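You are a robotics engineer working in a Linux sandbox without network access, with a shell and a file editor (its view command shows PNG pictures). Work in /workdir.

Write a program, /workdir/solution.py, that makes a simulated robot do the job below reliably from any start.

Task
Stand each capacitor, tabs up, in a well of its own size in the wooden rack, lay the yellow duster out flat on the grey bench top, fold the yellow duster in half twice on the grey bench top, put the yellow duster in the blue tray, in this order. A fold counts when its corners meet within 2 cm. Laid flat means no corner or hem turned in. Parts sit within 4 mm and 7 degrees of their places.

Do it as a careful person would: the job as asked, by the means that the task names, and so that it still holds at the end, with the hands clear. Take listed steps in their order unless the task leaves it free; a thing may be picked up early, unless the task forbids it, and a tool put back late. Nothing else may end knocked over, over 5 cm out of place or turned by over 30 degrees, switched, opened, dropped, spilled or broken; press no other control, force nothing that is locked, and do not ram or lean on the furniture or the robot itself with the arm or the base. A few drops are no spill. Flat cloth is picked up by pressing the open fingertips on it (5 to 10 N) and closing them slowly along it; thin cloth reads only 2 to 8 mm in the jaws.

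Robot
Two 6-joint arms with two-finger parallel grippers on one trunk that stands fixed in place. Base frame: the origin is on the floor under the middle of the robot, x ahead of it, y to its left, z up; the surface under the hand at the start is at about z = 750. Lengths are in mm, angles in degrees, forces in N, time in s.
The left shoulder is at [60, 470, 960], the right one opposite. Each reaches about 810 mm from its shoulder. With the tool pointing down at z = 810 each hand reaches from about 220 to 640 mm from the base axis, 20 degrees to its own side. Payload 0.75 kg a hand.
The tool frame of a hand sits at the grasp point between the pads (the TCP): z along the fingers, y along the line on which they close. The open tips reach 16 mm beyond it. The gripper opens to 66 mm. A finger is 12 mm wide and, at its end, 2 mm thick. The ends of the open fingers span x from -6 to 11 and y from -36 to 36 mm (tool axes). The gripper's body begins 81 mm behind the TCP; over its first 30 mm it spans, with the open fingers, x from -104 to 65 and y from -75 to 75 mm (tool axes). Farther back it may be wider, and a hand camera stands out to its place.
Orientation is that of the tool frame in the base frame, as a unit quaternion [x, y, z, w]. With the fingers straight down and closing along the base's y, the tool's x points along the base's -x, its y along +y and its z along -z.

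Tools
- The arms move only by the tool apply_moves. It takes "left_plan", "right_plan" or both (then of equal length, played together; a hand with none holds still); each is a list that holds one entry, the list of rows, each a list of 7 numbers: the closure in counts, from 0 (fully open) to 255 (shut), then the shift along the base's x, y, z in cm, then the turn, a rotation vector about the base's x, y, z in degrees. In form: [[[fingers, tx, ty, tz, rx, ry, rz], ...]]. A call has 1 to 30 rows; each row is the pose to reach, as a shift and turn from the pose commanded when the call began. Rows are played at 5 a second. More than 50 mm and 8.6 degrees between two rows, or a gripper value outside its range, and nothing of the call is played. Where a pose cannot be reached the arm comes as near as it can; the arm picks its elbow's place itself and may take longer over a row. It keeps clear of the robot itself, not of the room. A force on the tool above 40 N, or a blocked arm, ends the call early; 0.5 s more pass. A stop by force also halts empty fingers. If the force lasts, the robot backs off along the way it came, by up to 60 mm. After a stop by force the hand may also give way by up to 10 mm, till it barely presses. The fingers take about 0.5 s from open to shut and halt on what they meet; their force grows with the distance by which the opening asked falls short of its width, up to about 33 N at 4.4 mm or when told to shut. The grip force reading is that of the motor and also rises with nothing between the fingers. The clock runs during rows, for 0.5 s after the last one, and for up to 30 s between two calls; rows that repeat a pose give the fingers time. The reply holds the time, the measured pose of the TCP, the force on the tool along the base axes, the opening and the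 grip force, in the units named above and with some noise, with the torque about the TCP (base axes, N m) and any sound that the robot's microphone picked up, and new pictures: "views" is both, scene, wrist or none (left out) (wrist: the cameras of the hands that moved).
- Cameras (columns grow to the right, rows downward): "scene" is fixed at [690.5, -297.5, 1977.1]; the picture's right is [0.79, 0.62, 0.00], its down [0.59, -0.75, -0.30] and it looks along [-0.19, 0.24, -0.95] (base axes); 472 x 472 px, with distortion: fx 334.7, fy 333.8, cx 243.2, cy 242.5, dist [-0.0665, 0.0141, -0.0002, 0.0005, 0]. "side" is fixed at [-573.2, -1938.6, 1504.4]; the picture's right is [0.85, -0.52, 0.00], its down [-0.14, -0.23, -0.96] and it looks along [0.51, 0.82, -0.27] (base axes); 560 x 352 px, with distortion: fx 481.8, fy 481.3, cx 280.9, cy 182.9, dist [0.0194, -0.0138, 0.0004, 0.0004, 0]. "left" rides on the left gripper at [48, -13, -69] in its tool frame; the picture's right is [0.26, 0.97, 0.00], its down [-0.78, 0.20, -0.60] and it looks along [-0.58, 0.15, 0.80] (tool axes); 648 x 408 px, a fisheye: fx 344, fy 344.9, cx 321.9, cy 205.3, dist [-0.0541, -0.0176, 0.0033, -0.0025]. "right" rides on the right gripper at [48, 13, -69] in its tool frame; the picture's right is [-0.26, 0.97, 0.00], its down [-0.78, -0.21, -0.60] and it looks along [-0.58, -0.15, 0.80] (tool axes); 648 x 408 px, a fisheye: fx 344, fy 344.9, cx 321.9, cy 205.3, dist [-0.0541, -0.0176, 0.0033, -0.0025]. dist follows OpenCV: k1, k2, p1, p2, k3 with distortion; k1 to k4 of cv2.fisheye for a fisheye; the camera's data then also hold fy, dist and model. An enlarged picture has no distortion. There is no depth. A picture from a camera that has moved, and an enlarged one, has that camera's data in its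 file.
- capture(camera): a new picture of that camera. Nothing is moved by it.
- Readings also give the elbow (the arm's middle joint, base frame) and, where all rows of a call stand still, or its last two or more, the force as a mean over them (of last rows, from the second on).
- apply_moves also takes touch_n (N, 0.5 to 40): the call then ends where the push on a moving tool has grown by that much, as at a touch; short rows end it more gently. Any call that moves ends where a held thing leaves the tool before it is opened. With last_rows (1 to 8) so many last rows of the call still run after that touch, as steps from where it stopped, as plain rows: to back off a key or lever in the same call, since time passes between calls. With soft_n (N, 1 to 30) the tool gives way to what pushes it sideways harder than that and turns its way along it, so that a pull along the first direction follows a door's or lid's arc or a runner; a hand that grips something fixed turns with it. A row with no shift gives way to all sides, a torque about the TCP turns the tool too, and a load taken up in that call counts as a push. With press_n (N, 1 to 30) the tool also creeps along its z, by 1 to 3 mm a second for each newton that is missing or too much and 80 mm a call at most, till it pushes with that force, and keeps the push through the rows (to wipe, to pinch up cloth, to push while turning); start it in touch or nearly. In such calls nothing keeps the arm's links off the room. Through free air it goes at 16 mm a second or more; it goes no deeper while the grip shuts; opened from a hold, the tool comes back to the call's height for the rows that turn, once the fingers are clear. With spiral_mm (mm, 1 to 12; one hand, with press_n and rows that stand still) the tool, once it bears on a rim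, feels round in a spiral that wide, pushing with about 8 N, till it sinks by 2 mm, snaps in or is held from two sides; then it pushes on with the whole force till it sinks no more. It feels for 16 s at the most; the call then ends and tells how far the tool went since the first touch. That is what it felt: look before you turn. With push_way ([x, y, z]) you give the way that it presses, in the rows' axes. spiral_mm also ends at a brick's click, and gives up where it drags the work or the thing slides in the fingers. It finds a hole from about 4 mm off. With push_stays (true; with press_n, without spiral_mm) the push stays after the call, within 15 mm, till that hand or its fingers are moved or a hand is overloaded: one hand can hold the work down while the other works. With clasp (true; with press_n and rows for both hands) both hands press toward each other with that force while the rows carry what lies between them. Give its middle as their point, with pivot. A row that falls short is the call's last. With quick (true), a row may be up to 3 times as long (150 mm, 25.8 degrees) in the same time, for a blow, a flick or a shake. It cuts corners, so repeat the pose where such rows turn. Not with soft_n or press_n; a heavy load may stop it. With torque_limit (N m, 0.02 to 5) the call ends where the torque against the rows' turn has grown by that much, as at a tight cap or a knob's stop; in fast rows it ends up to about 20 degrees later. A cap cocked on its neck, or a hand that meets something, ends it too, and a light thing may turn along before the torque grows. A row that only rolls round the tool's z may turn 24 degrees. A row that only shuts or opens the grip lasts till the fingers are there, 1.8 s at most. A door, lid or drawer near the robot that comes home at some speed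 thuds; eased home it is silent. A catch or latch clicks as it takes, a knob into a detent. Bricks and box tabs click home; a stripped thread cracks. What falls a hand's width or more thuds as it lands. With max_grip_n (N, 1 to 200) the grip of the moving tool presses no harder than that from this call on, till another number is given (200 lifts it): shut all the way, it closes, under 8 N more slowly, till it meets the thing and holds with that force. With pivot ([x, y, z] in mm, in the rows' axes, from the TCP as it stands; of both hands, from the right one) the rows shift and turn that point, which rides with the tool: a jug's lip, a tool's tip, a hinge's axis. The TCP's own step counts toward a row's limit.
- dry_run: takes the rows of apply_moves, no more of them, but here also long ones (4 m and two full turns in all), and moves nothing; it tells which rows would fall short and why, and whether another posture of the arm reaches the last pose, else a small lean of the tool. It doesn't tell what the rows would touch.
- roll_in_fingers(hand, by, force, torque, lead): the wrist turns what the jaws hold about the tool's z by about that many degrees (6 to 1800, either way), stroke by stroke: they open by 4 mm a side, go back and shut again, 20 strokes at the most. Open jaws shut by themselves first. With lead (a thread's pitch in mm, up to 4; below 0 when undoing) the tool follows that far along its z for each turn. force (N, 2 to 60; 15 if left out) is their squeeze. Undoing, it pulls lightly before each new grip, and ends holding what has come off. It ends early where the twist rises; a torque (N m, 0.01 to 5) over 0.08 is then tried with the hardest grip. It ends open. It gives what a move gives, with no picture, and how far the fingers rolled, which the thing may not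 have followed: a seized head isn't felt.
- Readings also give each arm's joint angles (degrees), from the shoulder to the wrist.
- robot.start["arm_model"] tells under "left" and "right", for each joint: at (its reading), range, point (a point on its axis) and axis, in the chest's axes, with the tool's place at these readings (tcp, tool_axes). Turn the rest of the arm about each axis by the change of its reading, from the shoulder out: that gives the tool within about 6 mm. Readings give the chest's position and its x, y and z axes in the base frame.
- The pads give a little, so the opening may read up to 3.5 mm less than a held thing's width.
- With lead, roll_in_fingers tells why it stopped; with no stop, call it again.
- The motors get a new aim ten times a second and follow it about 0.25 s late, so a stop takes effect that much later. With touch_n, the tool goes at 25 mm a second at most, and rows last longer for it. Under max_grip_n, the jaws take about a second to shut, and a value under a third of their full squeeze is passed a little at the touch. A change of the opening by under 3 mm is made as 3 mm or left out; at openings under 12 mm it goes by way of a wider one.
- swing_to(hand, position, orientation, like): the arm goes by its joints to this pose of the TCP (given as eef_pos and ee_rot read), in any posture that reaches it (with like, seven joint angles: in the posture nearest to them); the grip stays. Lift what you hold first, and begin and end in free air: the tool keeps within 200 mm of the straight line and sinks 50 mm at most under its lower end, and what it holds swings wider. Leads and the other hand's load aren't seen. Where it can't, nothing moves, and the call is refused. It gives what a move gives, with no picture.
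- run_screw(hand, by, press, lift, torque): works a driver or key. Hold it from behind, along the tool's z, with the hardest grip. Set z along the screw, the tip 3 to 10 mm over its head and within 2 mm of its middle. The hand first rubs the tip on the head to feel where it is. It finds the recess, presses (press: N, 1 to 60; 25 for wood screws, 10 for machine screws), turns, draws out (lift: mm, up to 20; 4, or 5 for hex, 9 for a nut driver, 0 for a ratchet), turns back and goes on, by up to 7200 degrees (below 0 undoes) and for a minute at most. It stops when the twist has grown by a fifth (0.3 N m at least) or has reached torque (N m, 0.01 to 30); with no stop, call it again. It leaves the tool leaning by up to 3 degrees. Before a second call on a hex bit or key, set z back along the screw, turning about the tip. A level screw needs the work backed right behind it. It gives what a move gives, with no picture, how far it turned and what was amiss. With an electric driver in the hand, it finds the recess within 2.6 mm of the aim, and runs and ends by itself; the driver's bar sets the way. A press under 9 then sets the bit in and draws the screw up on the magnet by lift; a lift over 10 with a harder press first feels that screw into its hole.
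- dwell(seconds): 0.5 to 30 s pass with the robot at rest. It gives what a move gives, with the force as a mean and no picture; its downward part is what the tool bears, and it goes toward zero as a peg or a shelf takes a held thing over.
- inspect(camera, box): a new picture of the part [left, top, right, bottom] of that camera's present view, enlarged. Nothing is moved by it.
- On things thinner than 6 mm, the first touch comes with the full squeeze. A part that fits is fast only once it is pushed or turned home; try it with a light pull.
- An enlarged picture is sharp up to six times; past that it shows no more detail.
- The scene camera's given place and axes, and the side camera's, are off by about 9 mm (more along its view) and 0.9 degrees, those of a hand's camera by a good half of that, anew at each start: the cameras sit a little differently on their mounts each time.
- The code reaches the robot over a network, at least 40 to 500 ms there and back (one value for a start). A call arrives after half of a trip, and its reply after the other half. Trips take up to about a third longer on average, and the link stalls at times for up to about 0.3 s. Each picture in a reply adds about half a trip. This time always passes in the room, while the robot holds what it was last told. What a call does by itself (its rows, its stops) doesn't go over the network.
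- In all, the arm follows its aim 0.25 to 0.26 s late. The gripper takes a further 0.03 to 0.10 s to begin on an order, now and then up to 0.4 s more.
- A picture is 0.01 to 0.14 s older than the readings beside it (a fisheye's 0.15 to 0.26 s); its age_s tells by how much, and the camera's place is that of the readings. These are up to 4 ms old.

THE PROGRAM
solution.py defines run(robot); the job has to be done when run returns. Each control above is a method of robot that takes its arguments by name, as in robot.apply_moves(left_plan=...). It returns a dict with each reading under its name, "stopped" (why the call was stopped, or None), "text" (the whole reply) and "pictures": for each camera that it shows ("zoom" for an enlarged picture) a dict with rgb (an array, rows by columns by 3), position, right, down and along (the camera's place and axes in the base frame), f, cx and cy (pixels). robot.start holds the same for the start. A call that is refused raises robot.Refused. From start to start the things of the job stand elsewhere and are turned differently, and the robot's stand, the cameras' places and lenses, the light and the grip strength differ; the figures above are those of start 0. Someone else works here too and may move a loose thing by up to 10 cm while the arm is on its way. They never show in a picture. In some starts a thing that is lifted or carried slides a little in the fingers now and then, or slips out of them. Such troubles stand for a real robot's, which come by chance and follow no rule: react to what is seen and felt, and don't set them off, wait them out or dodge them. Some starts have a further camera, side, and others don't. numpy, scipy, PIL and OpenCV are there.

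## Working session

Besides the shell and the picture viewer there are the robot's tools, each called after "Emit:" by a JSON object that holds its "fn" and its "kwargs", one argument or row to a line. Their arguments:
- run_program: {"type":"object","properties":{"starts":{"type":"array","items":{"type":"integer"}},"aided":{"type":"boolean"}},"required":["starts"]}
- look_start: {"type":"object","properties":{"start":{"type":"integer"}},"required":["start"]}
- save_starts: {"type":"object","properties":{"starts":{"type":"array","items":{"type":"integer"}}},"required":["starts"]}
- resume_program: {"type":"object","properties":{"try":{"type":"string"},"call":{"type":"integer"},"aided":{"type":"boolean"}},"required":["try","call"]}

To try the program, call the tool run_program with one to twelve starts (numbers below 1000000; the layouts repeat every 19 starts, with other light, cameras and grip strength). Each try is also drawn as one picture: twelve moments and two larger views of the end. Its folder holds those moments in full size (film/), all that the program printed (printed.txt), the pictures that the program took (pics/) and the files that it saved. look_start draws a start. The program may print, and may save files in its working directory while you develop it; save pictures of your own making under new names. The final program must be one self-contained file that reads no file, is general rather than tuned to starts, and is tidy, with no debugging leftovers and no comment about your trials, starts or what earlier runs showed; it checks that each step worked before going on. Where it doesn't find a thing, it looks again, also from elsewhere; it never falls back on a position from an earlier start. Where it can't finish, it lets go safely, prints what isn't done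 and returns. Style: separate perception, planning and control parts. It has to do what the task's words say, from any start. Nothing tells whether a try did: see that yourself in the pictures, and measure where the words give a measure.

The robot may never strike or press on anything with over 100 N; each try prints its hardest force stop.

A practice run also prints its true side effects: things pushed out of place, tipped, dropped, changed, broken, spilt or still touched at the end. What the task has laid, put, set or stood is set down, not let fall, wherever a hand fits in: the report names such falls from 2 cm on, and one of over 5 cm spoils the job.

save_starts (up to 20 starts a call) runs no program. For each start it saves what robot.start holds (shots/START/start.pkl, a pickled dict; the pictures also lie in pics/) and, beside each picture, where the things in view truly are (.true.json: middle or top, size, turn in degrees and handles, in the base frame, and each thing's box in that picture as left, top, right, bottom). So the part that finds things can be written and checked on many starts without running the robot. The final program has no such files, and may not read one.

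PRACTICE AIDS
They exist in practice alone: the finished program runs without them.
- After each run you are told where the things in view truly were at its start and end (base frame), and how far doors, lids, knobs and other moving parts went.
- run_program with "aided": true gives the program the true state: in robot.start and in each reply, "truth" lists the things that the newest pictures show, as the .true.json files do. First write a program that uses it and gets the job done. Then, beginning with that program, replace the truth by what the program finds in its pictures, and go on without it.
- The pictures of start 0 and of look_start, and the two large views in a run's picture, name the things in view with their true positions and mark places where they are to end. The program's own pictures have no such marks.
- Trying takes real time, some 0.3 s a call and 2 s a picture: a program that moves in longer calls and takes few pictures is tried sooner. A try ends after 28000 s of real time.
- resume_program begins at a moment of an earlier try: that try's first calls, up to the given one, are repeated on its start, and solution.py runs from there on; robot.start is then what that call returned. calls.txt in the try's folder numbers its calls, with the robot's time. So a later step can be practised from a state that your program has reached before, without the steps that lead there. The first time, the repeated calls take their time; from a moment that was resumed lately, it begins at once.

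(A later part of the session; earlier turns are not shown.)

```bash
cd /workdir; cat an105.py; python3 an105.py 2>&1 | cut -c1-220; cat dev_m0.py; cat dev_n1.py; cat dev_common.py
```

```text
import re,glob,numpy as np,sys
np.set_printoptions(precision=1,suppress=True)
num=lambda s:np.array([float(x) for x in re.findall(r'-?\d+\.?\d*',s)])
for f in sorted(glob.glob('runs/12[0-9]_start*/log.txt')):
    Ls=open(f).read().split('\n')
    for i,l in enumerate(Ls):
        if 'first_fold_touches' not in l or 'TROUBLE' in l: continue
        prev=next(x for x in Ls[i::-1] if 'look_at_duster' in x); T=num(prev.split('truth')[1].split('spread')[0]).reshape(4,3)
        pl=[num(x)[:2] for x in re.findall(r"'(?:left|right) (.*?)'",l)]
        nx=Ls[i+1:i+30]
        try:
            dr=[num(x.split('cost')[0])[:2] if 'None' not in x else np.array([np.nan]*2) for x in nx if 'drift' in x][:2]
            g=num(next(x for x in nx if 'gathered' in x)).reshape(2,4)
            H=[num(x.split('spread')[0]) for x in nx if '# fold_away' in x][:2]
            H=[h[-12:].reshape(3,4).T for h in H]
        except StopIteration: continue
        if len(H)<2: continue
        out=[]
        for k,sg in enumerate((1,-1)):
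            idx=np.argsort(-sg*T[:,1])[:2]; n,fa=idx[np.argsort(T[idx,0])]
            mid=(T[n]+T[fa])/2; u=(T[fa]-T[n]); u[2]=0; u/=np.linalg.norm(u)
            p=pl[k]; e=(p-mid[:2])@u[:2]; ge=(g[k,:2]-p-dr[k])@u[:2]
            out.append('%s plan%+3.0f drift%+3.0f slid%+3.0f in%+3.0f z n%3.0f f%3.0f dx%+3.0f dy%+3.0f'%('LR'[k],e,dr[k]@u[:2],ge,-sg*(g[k,1]-p[1]-dr[k][1]),H[0][n,2]-750,H[0][fa,2]-750,*(H[1][fa]-H[1][n])[:2]))
        print(f.split('/')[1][:11].ljust(11),re.search(r'call (\d+)',l).group(1),' | '.join(out))
121_start20 484 L plan -1 drift +1 slid +3 in -4 z n 16 f 15 dx +9 dy +4 | R plan -1 drift -1 slid +0 in +7 z n 17 f 22 dx +2 dy +6
121_start23 409 L plan -0 drift +1 slid +2 in +8 z n 39 f 20 dx+17 dy-13 | R plan +1 drift +0 slid +6 in+10 z n 21 f 18 dx +2 dy-12
121_start27 394 L plan -2 drift +0 slid +2 in +6 z n 38 f 20 dx -7 dy-11 | R plan -2 drift -1 slid +2 in +5 z n 18 f 18 dx +7 dy -7
121_start29 313 L plan -3 drift +1 slid +2 in +4 z n 22 f 18 dx +3 dy +1 | R plan -1 drift +0 slid +7 in +9 z n 22 f 20 dx +3 dy +4
121_start30 296 L plan +0 drift +1 slid +0 in +5 z n 23 f 17 dx +8 dy +9 | R plan -1 drift -1 slid +3 in +7 z n 32 f 21 dx -5 dy +9
121_start31 397 L plan -2 drift +2 slid+10 in +8 z n 18 f 16 dx +3 dy +7 | R plan +1 drift +0 slid +1 in +7 z n 20 f 20 dx +0 dy +5
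121_start32 500 L plan -2 drift +1 slid +6 in +5 z n 17 f 17 dx +5 dy -4 | R plan -1 drift -0 slid +3 in +8 z n 19 f 20 dx +5 dy +3
121_start35 405 L plan -0 drift +2 slid +3 in +6 z n 18 f 20 dx +8 dy +3 | R plan +0 drift +0 slid +2 in +9 z n 36 f 22 dx -5 dy +5
122_start22 337 L plan -2 drift +1 slid +2 in +5 z n 21 f 22 dx+11 dy+10 | R plan +3 drift +0 slid +4 in +7 z n 36 f 28 dx +3 dy+17
122_start22 510 L plan -1 drift +1 slid +0 in +5 z n 19 f 19 dx +7 dy +4 | R plan -1 drift +0 slid +6 in +7 z n 18 f 18 dx +5 dy +5
122_start22 673 L plan -0 drift +0 slid +2 in +7 z n 21 f 37 dx+16 dy+11 | R plan -1 drift +0 slid +3 in +8 z n 15 f 14 dx +0 dy+12
122_start24 401 L plan -1 drift +0 slid +1 in +5 z n 16 f 17 dx +4 dy -1 | R plan +2 drift +0 slid +2 in +7 z n 17 f 17 dx +3 dy +2
122_start25 347 L plan -2 drift +1 slid +2 in +7 z n 35 f 22 dx -9 dy-11 | R plan -0 drift -0 slid +5 in +7 z n 20 f 19 dx+12 dy -9
122_start25 573 L plan -2 drift +1 slid +3 in +6 z n 18 f 40 dx+22 dy+17 | R plan +2 drift +1 slid +5 in+10 z n 37 f 25 dx -5 dy+23
122_start25 765 L plan -0 drift +1 slid +3 in +8 z n 42 f 28 dx-13 dy -2 | R plan -2 drift +0 slid +5 in +7 z n 17 f 13 dx+24 dy -9
122_start28 578 L plan -1 drift +0 slid +1 in +4 z n 19 f 18 dx+35 dy +3 | R plan -2 drift +0 slid +3 in +6 z n 19 f 17 dx+32 dy +1
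122_start33 363 L plan -2 drift +1 slid +3 in +6 z n 22 f 18 dx +3 dy -1 | R plan -1 drift +1 slid +1 in +4 z n 16 f 17 dx +6 dy +2
122_start38 565 L plan -4 drift +0 slid +1 in +5 z n 36 f 36 dx +8 dy+12 | R plan -3 drift -1 slid +1 in +5 z n 18 f 17 dx -8 dy+15
122_start42 340 L plan -3 drift +1 slid +3 in +5 z n 18 f 16 dx +6 dy +0 | R plan -3 drift +0 slid +7 in +7 z n 19 f 19 dx -3 dy +3
122_start49 314 L plan -0 drift +1 slid +2 in +4 z n 17 f 16 dx -2 dy -1 | R plan -0 drift +0 slid +5 in +6 z n 20 f 22 dx +5 dy +5
122_start53 396 L plan +1 drift +2 slid +2 in +7 z n 17 f 17 dx +2 dy -4 | R plan +0 drift +0 slid +1 in +6 z n 15 f 14 dx +1 dy -1
122_start55 555 L plan -3 drift +1 slid +3 in +6 z n 35 f 18 dx-10 dy-15 | R plan +1 drift +0 slid +2 in +8 z n 20 f 18 dx+10 dy-13
122_start55 717 L plan -2 drift +1 slid +4 in +7 z n 19 f 34 dx+24 dy+10 | R plan +0 drift +0 slid +2 in +5 z n 20 f 19 dx +2 dy+12
def begin(robot,path):
    global SPY,rig,room,L,R,E
    rig,E=load_state(robot,'/workdir/runs/'+path+'.pkl'); SPY=rig.robot; room=E['room']; L,R=rig.arms
    for a in rig.arms: a.guessed=getattr(a,'guessed',False)
    return rig
def gauge():
    if 'T' not in E:
        rig.overview(); rk=SPY.truth['wooden capacitor rack']; tr=SPY.truth['blue tray']
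        a=np.array(rk['centre'][:2])-tr['centre'][:2]; b=room.rack[:2,3]-room.tray[:2,3]
        dy=bearing(b)-bearing(a); E['T']=level_pose(*room.rack[:2,3],0,dy)@inverse(level_pose(*rk['centre'][:2],0,0)); print('gauge',pose_change(E['T']))
    return E['T']
def tc(new=False):
    if new: SPY.capture(camera='scene')
    return carry(E['T'],np.array(SPY.truth['yellow duster']['own_corners']))
def I(x): return np.round(np.asarray(x,float)).astype(int).tolist()
def hands(): return f"L{I(L.tip)} {L.opening} R{I(R.tip)} {R.opening}"
def save(name): save_state(rig,name,**E)
def snap(tag):
    near,mid=lane(room); rig.overview(at_height(np.array([near+190,mid])+circle(290,8)[0][:,:2],750.)); print('   *',tag,'call',SPY.before+len(SPY.log),I(tc()),hands())
def tstr(t): return None if t is None else f"{t.arm.side} {I(t.point[:2])} yaw {t.yaw:.0f} lean {t.lean:.0f}"
FMT.update(look_at_duster=lambda r,a:f"area {r.area/1e3:.1f} frame {I(r.frame()[1])} "+' '.join(f"{I(c.point[:2])}/{c.likeness:.2f}/{c.blunt:.0f}" for c in r.corners())+f" truth {I(tc())} spread {spread(tc())}",
  first_touch=lambda r,a:tstr(r),apex_touch=lambda r,a:tstr(r),far_corner_touches=lambda r,a:r and [tstr(t) for t in r],
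  lowest_grip=lambda r,a:r and (I(r[0]),I(r[1]),I(r[2])),lowest_tip=lambda r,a:f"{I(r)} truth {I(tc()[tc()[:,2].argmin()])}",
  first_fold_touches=lambda r,a:[tstr(t) for t in r],second_fold_touches=lambda r,a:[tstr(t) for t in r],crease_touch=lambda r,a:tstr(r),aim_inside_edge=lambda r,a:(tstr(a[2]),tstr(r)),lies_flat=lambda r,a:r,lies_halved=lambda r,a:r,lies_quartered=lambda r,a:r,
  aim=lambda r,a:(r,[tstr(t) for t in a[1]]),follow_furniture=lambda r,a:(I(a[1].tray[:2,3]),I(a[1].rack[:2,3])))
for n in 'pinch_up hang_up take_lowest_corner hold_level raise_edge lay_away put_down open_pleats drag'.split(): FMT[n]=lambda r,a:hands()
_drift=Footprint.drift
def drift(s,*a):
    k=cv2.minMaxLoc; got=[]
    def m(c): got.append(k(c)[0]); return k(c)
    cv2.minMaxLoc=m
    try: r=_drift(s,*a)
    finally: cv2.minMaxLoc=k
    print('    drift',r,'cost %.3f'%got[0]); return r
Footprint.drift=drift
trace(*[n for n in FMT if n in globals()])

def spread(c): return round(max(np.linalg.norm(a-b) for a in c for b in c))
def hs(tag,ref=None):
    c=tc(True); t=np.zeros(3) if ref is None else ref.tip; d=c-t
    print('   #',tag,'x',I(d[:,0]),'y',I(d[:,1]),'z',I(d[:,2]),'spread',spread(c),L.opening,R.opening,'top',SPY.truth['yellow duster'].get('top',''))

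def after(n,fn):
    f=globals()[n]
    def g(*a,**k):
        r=f(*a,**k); fn(n,r,a); return r
    globals()[n]=g
NSAVE=[0]
def keep(n,r,a): NSAVE[0]+=1; save(f'{NSAVE[0]:02d}_{n}')
for n in ('lay_out_flat','fold_away','fold_rightward','take_by_short_edge'): after(n,keep)

class Stop(BaseException): pass
_print=print; NT=[0,2]
def print(*a,**k):
    _print(*a,**k)
    if str(a[0]).startswith(('Taking','Laying')):
        NT[0]+=1
        if NT[0]>=NT[1]: raise Stop()
def _cc(r,a):
    rig,room,cap,hold=a[:4]
    return f'{cap.kind.name} slide {pose_change(inverse(hold.taken)@hold.pose)[[0,2,4]]} {r} rack {room.rack[:2,3]} {np.degrees(yaw_of(room.rack)):.1f} op {rig.left.opening}'
F2={'carry_capacitor':_cc,'sight_standing':lambda r,a:f'{a[2].kind.name} {a[2].foot} -> {r}',
 'list_capacitors':lambda r,a:[(c.kind.name,*I(c.foot[:2]),c.well) for c in r],
 'photograph_rack':lambda r,a:(len(r[0]),len(r[1])),'calibrate':lambda r,a:(r[1][:2,3],r[2].astype(int)),
 'next_transfer':lambda r,a:r and (r[0].kind.name,)+tuple(map(float,r[1:])),'next_shift':lambda r,a:r and r[0].kind.name,
 'stand_in_well':lambda r,a:'','stuck_capacitors':lambda r,a:[c.kind.name for c in r],'scout':lambda r,a:'','shift_capacitor':lambda r,a:''}
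def safe(f):
    def g(*a):
        try: return f(*a)
        except Exception as e: return f'(fmt {e!r})'
    return g
FMT.update(F2); trace(*F2)
for n in FMT: FMT[n]=safe(FMT[n])
PH=['']
def zoom(a,tag=''):
    v=rig.look(a,carry(a.pose,TIP)+30*box_corners(np.array([2.,2]))+5*UP+(-8,0,0)); save_view(v,f'z{SPY.before+len(SPY.log):04d}_{tag}.png')
def phase(n):
    f=globals()[n]
    def g(*a,**k):
        PH[0]=n
        try: return f(*a,**k)
        finally: PH[0]=''
    globals()[n]=g
for n in ('fold_away','fold_rightward','draw_into_tray'): phase(n)
F3={'pinchers':lambda r,a:[x.side for x in r],'release_beside_tray':lambda r,a:hands(),'pinch_apex':lambda r,a:(r and r.side,'keeper',a[2] and a[2].side),'flatten_ridge':lambda r,a:'','overhang':lambda r,a:round(r),'raise_ridge':lambda r,a:'','grip_ridge':lambda r,a:hands(),'release':lambda r,a:'','draw_into_tray':lambda r,a:''}
for n in F3: FMT[n]=safe(F3[n])
trace(*F3)
_nw=Footprint.near_width
def near_width(s):
    r=_nw(s); print('    near_width %.1f'%r); return r
Footprint.near_width=near_width
_grip=Rig.grip
def grip(s,o,*a,**k):
    if PH[0]=='fold_rightward' and R in o and o[R]==0: zoom(R,'low'); print('      low',hands())
    _grip(s,o,*a,**k)
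    if PH[0]=='fold_rightward' and 0 in o.values(): hs('shut')
Rig.grip=grip
after('gather',lambda n,r,a:PH[0] and print('      gathered',hands()))
after('grip_ridge',lambda n,r,a:zoom(R,n))
after('press_on',lambda n,r,a:PH[0]=='draw_into_tray' and (print('      pressed',hands()),zoom(R,n)))
after('pinch_up',lambda n,r,a:PH[0]=='draw_into_tray' and (zoom(R,n),hs(n)))
after('far_edge_touches',lambda n,r,a:(hs('hang'),print('      end',[tstr(t) for t in r])))
after('open_pleats',lambda n,r,a:hs('laid'))
after('fold_rightward',lambda n,r,a:hs('QUARTERED'))
after('carry_duster',lambda n,r,a:PH[0] and (a[2] if len(a)>2 else 0)>50 and hs(PH[0]))
_rel=release
def release(rig,*arms):
    if PH[0]: print('      releasing',hands())
    _rel(rig,*arms)
for n in ('raise_edge',): after(n,lambda n,r,a:snap(n))
NT[:]=0,99
_fo=Footprint.follows
def follows(s,*a):
    r=_fo(s,*a); print('    follows %.2f'%r,I(a[0][:2])); return r
Footprint.follows=follows
TCAP=1500
_call=Rig._call
def capped(s,*a,**k):
    global TCAP
    if SPY.t>TCAP: TCAP=1e9; raise Stop('time')
    return _call(s,*a,**k)
Rig._call=capped
NL=[0]
_print2=print
def print(*a,**k):
    _print2(*a,**k)
    if str(a[0]).startswith('Laying'):
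        NL[0]+=1
        if NL[0]>=9: raise Stop()
def run(robot):
    global SPY,rig,room,L,R,E
    SPY=Spy(robot); rig=Rig(SPY); L,R=rig.arms; E={}
    try:
        room,views=survey(rig); E={'room':room}; gauge(); print('bench',room.bench[:2,3],'wall',room.wall)
        save_state(rig,'surveyed',views=views,**E)
        rack_capacitors(rig,room,views); save('racked')
        fold_and_stow(rig,room); print('DONE')
    except (Trouble,Stop) as e: print('GAVE UP',e)
    hs('END'); save('end')
import pickle, time, os
np.set_printoptions(precision=2,suppress=True,linewidth=200,sign=' ')
class Spy:
    """Wraps the robot: keeps the newest truth and a log of calls."""
    def __init__(s,robot): s.r=robot; s.start=robot.start; s.Refused=robot.Refused; s.truth={}; s.before=0; s.log=[]; s.last=robot.start; s.t=0; s.note(robot.start)
    def note(s,r):
        for t in r.get('truth') or []:
            if 'capacitor' in t['name'] and 'rack' not in t['name']: continue
            s.truth[t['name']]=t
        if r.get('truth'): s.all=r['truth']
        s.t=r.get('t',s.t)
    def __getattr__(s,name):
        f=getattr(s.r,name)
        def g(**kw):
            t=time.time(); r=f(**kw); s.note(r); s.last=r
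            s.log.append((name,{k:v for k,v in kw.items()},{k:v for k,v in r.items() if k not in('pictures',)},time.time()-t))
            return r
        return g
def save_state(rig,name,**extra):
    r=rig.robot; rig.robot=None
    pickle.dump((rig.__dict__,extra),open(name,'wb')) ; rig.robot=r
def P(p,yaw=0,lean=0,roll=0): return make_pose(p,tool_axes(yaw,lean,roll))
def save_view(v,name): cv2.imwrite(name,np.clip(v.rgb,0,255).astype(np.uint8)[...,::-1])
class _U(pickle.Unpickler):
    def find_class(s,m,n): return globals()[n] if n in globals() and not m.startswith(('numpy','builtins','copyreg','scipy')) else super().find_class(m,n)
class _P(pickle.Pickler):
    def reducer_override(s,o):
        if isinstance(o,type) and globals().get(o.__name__) is o and o.__module__==__name__: return (eval,('__import__("builtins").KLASS["%s"]'%o.__name__,))
        return NotImplemented
import builtins; builtins.KLASS=globals()
def dump(o,name): _P(open(name,'wb')).dump(o)
def load(name): return pickle.load(open(name,'rb'))
def save_state(rig,name,**extra):
    spy=rig.robot; d=dict(rig.__dict__); d.pop('robot')
    n=getattr(spy,'before',0)+len(spy.log); dump((d,extra,n),name+'.pkl'); print('STATE',name,'call',n,'t',spy.t,'real',round(sum(l[3] for l in spy.log)))
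def load_state(robot,name):
    d,extra,n=load(name); rig=Rig.__new__(Rig); rig.__dict__.update(d)
    if robot is not None: rig.robot=Spy(robot); rig.robot.before=n
    return rig,extra
_LOG=[None]
def print(*a,**k):
    if __name__ in('__main__','off') and not os.path.exists('solution.py') or os.getcwd()=='/workdir': return builtins.print(*a,**k)
    if _LOG[0] is None: _LOG[0]=open('log.txt','w')
    builtins.print(*a,**k,file=_LOG[0],flush=True)
FMT={}
def trace(*names):
    for n in names:
        def mk(f,n):
            def g(*a,**k):
                try: r=f(*a,**k)
                except Trouble as e:
                    print(' ',n,'TROUBLE',e,'call',SPY.before+len(SPY.log),'t',SPY.t); raise
                print(' ',n,'call',SPY.before+len(SPY.log),'t',SPY.t,FMT.get(n,lambda r,a:'')(r,a)); return r
            return g
        globals()[n]=mk(globals()[n],n)
```

```bash
cd /workdir; sed -i "s/out.append('%s plan/out.append('op%.1f '%g[k,3]+'%s plan/" an105.py; python3 an105.py | cut -c1-200; grep -n -A14 first_fold_touches runs/122_start25/log.txt | head -40 | cut -c1-220
```

```text
121_start20 484 op1.8 L plan -1 drift +1 slid +3 in -4 z n 16 f 15 dx +9 dy +4 | op2.1 R plan -1 drift -1 slid +0 in +7 z n 17 f 22 dx +2 dy +6
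121_start23 409 op2.4 L plan -0 drift +1 slid +2 in +8 z n 39 f 20 dx+17 dy-13 | op2.4 R plan +1 drift +0 slid +6 in+10 z n 21 f 18 dx +2 dy-12
121_start27 394 op2.3 L plan -2 drift +0 slid +2 in +6 z n 38 f 20 dx -7 dy-11 | op2.3 R plan -2 drift -1 slid +2 in +5 z n 18 f 18 dx +7 dy -7
121_start29 313 op2.2 L plan -3 drift +1 slid +2 in +4 z n 22 f 18 dx +3 dy +1 | op2.2 R plan -1 drift +0 slid +7 in +9 z n 22 f 20 dx +3 dy +4
121_start30 296 op2.3 L plan +0 drift +1 slid +0 in +5 z n 23 f 17 dx +8 dy +9 | op2.3 R plan -1 drift -1 slid +3 in +7 z n 32 f 21 dx -5 dy +9
121_start31 397 op2.0 L plan -2 drift +2 slid+10 in +8 z n 18 f 16 dx +3 dy +7 | op2.4 R plan +1 drift +0 slid +1 in +7 z n 20 f 20 dx +0 dy +5
121_start32 500 op3.0 L plan -2 drift +1 slid +6 in +5 z n 17 f 17 dx +5 dy -4 | op3.0 R plan -1 drift -0 slid +3 in +8 z n 19 f 20 dx +5 dy +3
121_start35 405 op2.4 L plan -0 drift +2 slid +3 in +6 z n 18 f 20 dx +8 dy +3 | op2.4 R plan +0 drift +0 slid +2 in +9 z n 36 f 22 dx -5 dy +5
122_start22 337 op2.5 L plan -2 drift +1 slid +2 in +5 z n 21 f 22 dx+11 dy+10 | op2.5 R plan +3 drift +0 slid +4 in +7 z n 36 f 28 dx +3 dy+17
122_start22 510 op2.5 L plan -1 drift +1 slid +0 in +5 z n 19 f 19 dx +7 dy +4 | op2.5 R plan -1 drift +0 slid +6 in +7 z n 18 f 18 dx +5 dy +5
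122_start22 673 op2.5 L plan -0 drift +0 slid +2 in +7 z n 21 f 37 dx+16 dy+11 | op2.5 R plan -1 drift +0 slid +3 in +8 z n 15 f 14 dx +0 dy+12
122_start24 401 op2.3 L plan -1 drift +0 slid +1 in +5 z n 16 f 17 dx +4 dy -1 | op2.3 R plan +2 drift +0 slid +2 in +7 z n 17 f 17 dx +3 dy +2
122_start25 347 op2.4 L plan -2 drift +1 slid +2 in +7 z n 35 f 22 dx -9 dy-11 | op2.3 R plan -0 drift -0 slid +5 in +7 z n 20 f 19 dx+12 dy -9
122_start25 573 op2.3 L plan -2 drift +1 slid +3 in +6 z n 18 f 40 dx+22 dy+17 | op2.4 R plan +2 drift +1 slid +5 in+10 z n 37 f 25 dx -5 dy+23
122_start25 765 op2.4 L plan -0 drift +1 slid +3 in +8 z n 42 f 28 dx-13 dy -2 | op2.2 R plan -2 drift +0 slid +5 in +7 z n 17 f 13 dx+24 dy -9
122_start28 578 op2.2 L plan -1 drift +0 slid +1 in +4 z n 19 f 18 dx+35 dy +3 | op2.2 R plan -2 drift +0 slid +3 in +6 z n 19 f 17 dx+32 dy +1
122_start33 363 op2.5 L plan -2 drift +1 slid +3 in +6 z n 22 f 18 dx +3 dy -1 | op2.2 R plan -1 drift +1 slid +1 in +4 z n 16 f 17 dx +6 dy +2
122_start38 565 op2.3 L plan -4 drift +0 slid +1 in +5 z n 36 f 36 dx +8 dy+12 | op2.3 R plan -3 drift -1 slid +1 in +5 z n 18 f 17 dx -8 dy+15
122_start42 340 op2.3 L plan -3 drift +1 slid +3 in +5 z n 18 f 16 dx +6 dy +0 | op2.3 R plan -3 drift +0 slid +7 in +7 z n 19 f 19 dx -3 dy +3
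122_start49 314 op2.5 L plan -0 drift +1 slid +2 in +4 z n 17 f 16 dx -2 dy -1 | op2.5 R plan -0 drift +0 slid +5 in +6 z n 20 f 22 dx +5 dy +5
122_start53 396 op2.3 L plan +1 drift +2 slid +2 in +7 z n 17 f 17 dx +2 dy -4 | op2.3 R plan +0 drift +0 slid +1 in +6 z n 15 f 14 dx +1 dy -1
122_start55 555 op2.3 L plan -3 drift +1 slid +3 in +6 z n 35 f 18 dx-10 dy-15 | op2.1 R plan +1 drift +0 slid +2 in +8 z n 20 f 18 dx+10 dy-13
122_start55 717 op2.3 L plan -2 drift +1 slid +4 in +7 z n 19 f 34 dx+24 dy+10 | op2.3 R plan +0 drift +0 slid +2 in +5 z n 20 f 19 dx +2 dy+12
130:  first_fold_touches call 347 t 560.8 ['left [449, 161] yaw -87 lean 12', 'right [462, -106] yaw 93 lean 12']
131-    drift [ 1.  0.  0.] cost 0.002
132-    drift [ 0. -1.  0.] cost 0.003
133-  aim call 350 t 566.8 (True, ['left [450, 161] yaw -87 lean 12', 'right [462, -107] yaw 93 lean 12'])
134-      gathered L[452, 154, 757] 2.4 R[467, -100, 761] 2.3
135-  pinch_up call 356 t 581.8 L[450, 157, 764] 2.4 R[462, -103, 767] 2.3
136-   # fold_away x [275, 284, 274, 269] y [-109, 178, 190, -104] z [769, 772, 785, 770] spread 299 2.4 2.2 top 
137-   # fold_away x [305, 302, 311, 293] y [-113, 182, 193, -104] z [752, 753, 751, 751] spread 306 2.3 1.9 top 
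138-      releasing L[475, 158, 766] 2.3 R[474, -100, 767] 1.9
139-  release call 362 t 594.6 
140-STATE 03_fold_away call 362 t 594.6 real 1289
141-  follow_furniture call 364 t 599.1 ([445, -252], [567, 384])
142-  look_at_duster call 365 t 599.1 area 58.4 frame [199, 307] [484, -113]/0.79/1 [497, 173]/0.55/0 truth [[304, -113, 752], [301, 181, 754], [311, 192, 751], [293, -104, 751]] spread 305
143-  lies_halved call 365 t 599.1 False
144-  raise_ridge TROUBLE its outline is not as it should be call 365 t 599.1
--
234:  first_fold_touches call 573 t 953.8 ['left [452, 163] yaw -89 lean 12', 'right [455, -102] yaw 91 lean 12']
235-    drift [ 1.  0.  0.] cost 0.002
236-    drift [ 1.  0.  0.] cost 0.008
237-  aim call 576 t 959.3 (True, ['left [453, 163] yaw -89 lean 12', 'right [456, -102] yaw 91 lean 12'])
238-      gathered L[456, 157, 756] 2.3 R[461, -92, 760] 2.4
239-  pinch_up call 582 t 975.4 L[453, 158, 762] 2.3 R[457, -97, 767] 2.4
240-   # fold_away x [265, 251, 245, 276] y [-132, 164, 184, -102] z [787, 768, 790, 775] spread 317 2.3 2.4 top 
241-   # fold_away x [312, 296, 318, 307] y [-132, 167, 184, -109] z [751, 751, 754, 751] spread 316 2.2 2.4 top 
242-      releasing L[475, 157, 762] 2.2 R[474, -97, 762] 2.4
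243-  release call 588 t 988.4 
244-STATE 06_fold_away call 588 t 988.4 real 2305
245-  follow_furniture call 590 t 993.1 ([445, -252], [567, 384])
246-  look_at_duster call 591 t 993.1 area 59.0 frame [197, 316] [314, -132]/0.85/1 [497, -112]/0.78/0 [488, 175]/0.57/1 truth [[310, -131, 751], [296, 166, 751], [318, 184, 755], [305, -108, 751]] spread 315
247-  lies_halved call 591 t 993.1 False
248-  raise_ridge TROUBLE its outline is not as it should be call 591 t 993.1
--
338:  first_fold_touches call 765 t 1318.6 ['left [455, 167] yaw -91 lean 12', 'right [450, -101] yaw 89 lean 12']
339-    drift [ 1.  0.  0.] cost 0.001
340-    drift [ 0. -1.  0.] cost 0.003
341-  aim call 768 t 1324.0 (True, ['left [456, 167] yaw -91 lean 12', 'right [450, -102] yaw 89 lean 12'])
342-      gathered L[459, 159, 758] 2.4 R[455, -95, 757] 2.2
343-  pinch_up call 774 t 1341.5 L[457, 162, 767] 2.4 R[450, -98, 763] 2.2
344-   # fold_away x [243, 250, 266, 290] y [187, -97, -110, 178] z [792, 767, 763, 778] spread 300 2.4 2.2 top 
345-   # fold_away x [313, 300, 324, 300] y [185, -102, -111, 183] z [767, 762, 751, 751] spread 297 2.3 2.2 top 
```

```bash
cd /workdir; ls runs/122_start25 | head -30; sed -n 335,362p runs/122_start25/calls.txt | cut -c1-260
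```

```text
01_take_by_short_edge.pkl
02_lay_out_flat.pkl
03_fold_away.pkl
04_take_by_short_edge.pkl
05_lay_out_flat.pkl
06_fold_away.pkl
07_take_by_short_edge.pkl
08_lay_out_flat.pkl
09_fold_away.pkl
calls.txt
end.pkl
film
film.png
log.txt
pics
printed.txt
racked.pkl
solution.py
surveyed.pkl
z0797_low.png
z0802_grip_ridge.png
z0832_low.png
z0837_grip_ridge.png
z0865_low.png
335 542.4 s capture
336 542.7 s inspect
337 547.2 s apply_moves
338 549.3 s apply_moves
339 550.6 s apply_moves
340 552.4 s apply_moves
341 554.5 s apply_moves
342 559.0 s apply_moves
343 559.1 s capture
344 559.4 s inspect
345 560.8 s apply_moves
346 560.9 s capture
347 561.3 s inspect
348 566.8 s apply_moves
349 566.9 s capture
350 567.0 s capture
351 569.4 s apply_moves
352 570.6 s apply_moves
353 577.8 s apply_moves
354 579.0 s apply_moves
355 580.2 s apply_moves
356 581.8 s apply_moves
357 586.3 s apply_moves
358 586.4 s capture
359 591.7 s apply_moves
360 591.8 s capture
361 592.8 s apply_moves
362 594.6 s apply_moves
```

```bash
cd /workdir; for f in runs/12[12]_start*/log.txt; do echo "== $f"; grep -E "QUARTERED|END|lies_quartered" $f | cut -c1-170; done 2>&1 | grep -B1 -A3 QUART | grep -v '^--'
```

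```text
== runs/121_start20/log.txt
   # QUARTERED x [291, 289, 286, 288] y [105, 100, 95, 103] z [754, 753, 751, 755] spread 12 29.7 30.1 top 
  lies_quartered call 532 t 1121.0 True
  lies_quartered call 550 t 1151.8 True
   # END x [369, 367, 363, 368] y [-177, -182, -185, -179] z [759, 758, 755, 760] spread 11 29.7 30.1 top 
== runs/121_start27/log.txt
   # QUARTERED x [294, 289, 288, 300] y [97, 65, 73, 104] z [754, 751, 751, 751] spread 41 29.9 29.9 top 
  lies_quartered call 444 t 819.2 True
  lies_quartered call 462 t 845.7 True
   # END x [302, 303, 302, 308] y [-182, -186, -184, -174] z [761, 755, 757, 758] spread 13 29.9 30.4 top 
== runs/121_start29/log.txt
   # QUARTERED x [302, 299, 292, 299] y [113, 111, 99, 107] z [754, 751, 751, 754] spread 17 29.8 30.6 top 
  lies_quartered call 361 t 623.7 True
  lies_quartered call 379 t 647.8 True
   # END x [305, 301, 296, 303] y [-179, -178, -185, -182] z [759, 755, 755, 759] spread 12 29.8 29.6 top 
== runs/121_start31/log.txt
   # QUARTERED x [302, 299, 293, 297] y [107, 104, 93, 99] z [755, 754, 751, 756] spread 17 29.6 30.3 top 
  lies_quartered call 445 t 766.2 True
  lies_quartered call 463 t 791.7 True
   # END x [344, 342, 339, 344] y [-180, -181, -186, -186] z [760, 759, 755, 761] spread 9 29.6 30.3 top 
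== runs/121_start32/log.txt
   # QUARTERED x [286, 289, 291, 292] y [101, 95, 98, 107] z [761, 751, 752, 755] spread 13 30.3 29.6 top 
  lies_quartered call 558 t 1032.0 True
  lies_quartered call 576 t 1062.3 True
   # END x [335, 354, 356, 356] y [-217, -184, -180, -177] z [764, 757, 758, 766] spread 45 30.3 29.6 top 
== runs/121_start35/log.txt
   # QUARTERED x [293, 297, 302, 297] y [107, 116, 119, 120] z [751, 756, 754, 753] spread 15 30.0 30.0 top 
  lies_quartered call 486 t 859.2 True
  lies_quartered call 504 t 882.8 True
   # END x [298, 301, 304, 299] y [-174, -173, -171, -168] z [755, 760, 758, 757] spread 7 30.0 30.2 top 
== runs/122_start22/log.txt
   # QUARTERED x [388, 400, 298, 314] y [91, -19, -2, 62] z [759, 751, 751, 751] spread 130 30.0 30.2 top 
  lies_quartered call 385 t 800.4 False
   # QUARTERED x [316, 297, 288, 304] y [83, 86, 73, 71] z [758, 752, 753, 754] spread 30 30.0 30.5 top 
  lies_quartered call 561 t 1189.3 False
   # END x [293, 298, 314, 293] y [-103, 191, 202, -91] z [751, 751, 751, 752] spread 306 64.5 64.2 top 
== runs/122_start24/log.txt
   # QUARTERED x [288, 290, 294, 295] y [47, 57, 63, 64] z [751, 756, 755, 752] spread 18 29.7 30.4 top 
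  lies_quartered call 449 t 827.8 True
  lies_quartered call 467 t 854.7 True
   # END x [345, 347, 350, 349] y [-184, -182, -177, -175] z [755, 761, 760, 757] spread 10 29.7 29.7 top 
== runs/122_start33/log.txt
   # QUARTERED x [291, 294, 297, 298] y [60, 65, 70, 67] z [751, 755, 754, 752] spread 12 29.8 29.8 top 
  lies_quartered call 414 t 665.7 True
  lies_quartered call 432 t 689.3 True
   # END x [340, 345, 343, 343] y [-188, -183, -182, -183] z [755, 760, 758, 756] spread 9 29.8 29.4 top 
== runs/122_start42/log.txt
   # QUARTERED x [296, 300, 302, 299] y [63, 73, 72, 71] z [751, 755, 753, 752] spread 11 29.8 30.0 top 
  lies_quartered call 391 t 744.5 True
  lies_quartered call 409 t 781.7 True
   # END x [349, 353, 354, 350] y [-183, -178, -177, -178] z [755, 759, 757, 756] spread 8 29.8 30.2 top 
== runs/122_start49/log.txt
   # QUARTERED x [299, 298, 294, 296] y [76, 73, 67, 73] z [755, 753, 751, 756] spread 11 30.0 30.0 top 
  lies_quartered call 365 t 727.4 True
  lies_quartered call 383 t 757.5 True
   # END x [304, 304, 300, 305] y [-178, -178, -181, -180] z [761, 759, 755, 762] spread 9 30.0 29.5 top 
== runs/122_start53/log.txt
   # QUARTERED x [290, 311, 294, 299] y [65, 46, 67, 72] z [759, 751, 751, 753] spread 29 30.4 30.4 top 
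  lies_quartered call 444 t 921.8 True
  lies_quartered call 462 t 956.2 True
   # END x [353, 361, 357, 361] y [-185, -181, -178, -178] z [762, 755, 757, 758] spread 11 30.4 29.7 top 
```

```bash
cd /workdir; awk '/first_fold_touches/{p=1} p' runs/122_start53/log.txt | cut -c1-230 | head -70
```

```text
  first_fold_touches call 396 t 817.6 ['left [457, 162] yaw -90 lean 12', 'right [456, -109] yaw 90 lean 12']
    drift [ 2.  0.  0.] cost 0.014
    drift [ 0. -1.  0.] cost 0.012
  aim call 399 t 824.2 (True, ['left [459, 162] yaw -90 lean 12', 'right [456, -110] yaw 90 lean 12'])
      gathered L[461, 155, 755] 2.3 R[457, -104, 756] 2.3
  pinch_up call 405 t 841.8 L[459, 158, 764] 2.3 R[458, -104, 767] 2.3
   # fold_away x [243, 247, 251, 254] y [177, -115, -116, 173] z [767, 765, 764, 767] spread 293 2.3 2.3 top 
   # fold_away x [295, 295, 296, 297] y [180, -117, -118, 176] z [753, 755, 753, 751] spread 298 2.3 2.3 top 
      releasing L[476, 160, 766] 2.3 R[475, -100, 769] 2.3
  release call 411 t 856.8 
STATE 03_fold_away call 411 t 856.8 real 1729
  follow_furniture call 413 t 861.7 ([453, -250], [536, 409])
  look_at_duster call 414 t 861.7 area 59.6 frame [202, 298] [296, 180]/0.82/0 [295, -118]/0.77/1 [494, 177]/0.77/0 [493, -117]/0.72/2 truth [[295, 180, 753], [294, -117, 755], [295, -118, 754], [297, 176, 751]] spread 298
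  lies_halved call 414 t 861.7 True
  second_fold_touches call 414 t 861.7 ['left [475, 35] yaw 1 lean 12', 'right [304, 31] yaw 1 lean 22']
    drift [ 4.  0.  0.] cost 0.026
    drift [ 0.  0.  0.] cost 0.016
  aim call 417 t 867.9 (True, ['left [479, 35] yaw 1 lean 12', 'right [304, 31] yaw 1 lean 22'])
    near_width 297.0
  follow_furniture call 423 t 882.3 ([453, -250], [536, 409])
  look_at_duster call 424 t 882.3 area 53.5 frame [204, 274] [490, -102]/0.82/2 [485, 169]/0.81/0 [288, 165]/0.79/1 [291, -108]/0.74/2 [291, 25]/0.57/2 [488, 30]/0.47/1 truth [[288, 164, 753], [291, -105, 755], [293, -107, 754], [
    near_width 272.0
  raise_ridge call 424 t 882.3 
  second_fold_touches call 424 t 882.3 ['left [471, 37] yaw 3 lean 3', 'right [303, 29] yaw 3 lean 22']
  aim_inside_edge call 426 t 888.3 ('right [303, 29] yaw 3 lean 22', 'right [297, 28] yaw 3 lean 22')
      low L[473, 36, 765] 43.7 R[303, 28, 763] 54.2
   # shut x [283, 290, 291, 286] y [156, -104, -105, 156] z [753, 753, 752, 751] spread 261 43.7 4.3 top 
   # shut x [288, 290, 291, 291] y [157, -104, -105, 157] z [753, 753, 752, 751] spread 262 2.9 4.3 top 
  grip_ridge call 432 t 897.7 L[474, 35, 766] 2.9 R[303, 29, 764] 4.3
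   # fold_rightward x [273, 284, 279, 283] y [180, 138, 145, 170] z [785, 767, 769, 769] spread 46 2.5 3.8 top 
   # fold_rightward x [290, 311, 294, 299] y [65, 46, 67, 72] z [759, 751, 751, 753] spread 29 2.5 3.4 top 
      releasing L[470, -63, 768] 2.5 R[303, -59, 774] 3.4
  release call 440 t 916.1 
STATE 04_fold_rightward call 440 t 916.1 real 1864
   # QUARTERED x [290, 311, 294, 299] y [65, 46, 67, 72] z [759, 751, 751, 753] spread 29 30.4 30.4 top 
  follow_furniture call 443 t 921.8 ([453, -250], [536, 409])
  look_at_duster call 444 t 921.8 area 30.1 frame [200, 155] [485, -83]/0.86/0 [286, -81]/0.81/2 [487, 61]/0.72/1 [290, 72]/0.48/5 truth [[290, 65, 759], [311, 46, 751], [294, 67, 751], [299, 72, 753]] spread 29
  lies_quartered call 444 t 921.8 True
  crease_touch call 444 t 921.8 right [385, -82] yaw -1 lean 5
  aim_inside_edge call 446 t 926.9 ('right [385, -82] yaw -1 lean 5', 'right [385, -71] yaw -1 lean 5')
      pressed L[262, 500, 1025] 30.4 R[387, -72, 755] 27.4
      gathered L[261, 500, 1026] 30.4 R[391, -68, 758] 5.9
  pinch_up call 453 t 943.9 L[261, 500, 1026] 30.4 R[389, -70, 766] 5.9
   # pinch_up x [291, 311, 294, 299] y [54, 38, 57, 62] z [759, 751, 751, 754] spread 27 30.4 5.9 top 
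   # draw_into_tray x [354, 361, 357, 361] y [-185, -181, -178, -178] z [763, 755, 757, 759] spread 11 30.4 4.7 top 
      releasing L[261, 500, 1026] 30.4 R[456, -307, 767] 4.7
  release call 459 t 953.1 
  follow_furniture call 461 t 956.2 ([453, -250], [536, 409])
  look_at_duster call 462 t 956.2 area 29.8 frame [198, 153] [552, -330]/0.69/1 [550, -182]/0.56/2 [356, -325]/0.53/3 [354, -177]/0.48/2 truth [[353, -185, 762], [361, -181, 755], [357, -178, 757], [361, -178, 758]] spread 11
  lies_quartered call 462 t 956.2 True
  draw_into_tray call 462 t 956.2 
DONE
   # END x [353, 361, 357, 361] y [-185, -181, -178, -178] z [762, 755, 757, 758] spread 11 30.4 29.7 top 
STATE end call 463 t 956.2 real 1949
```

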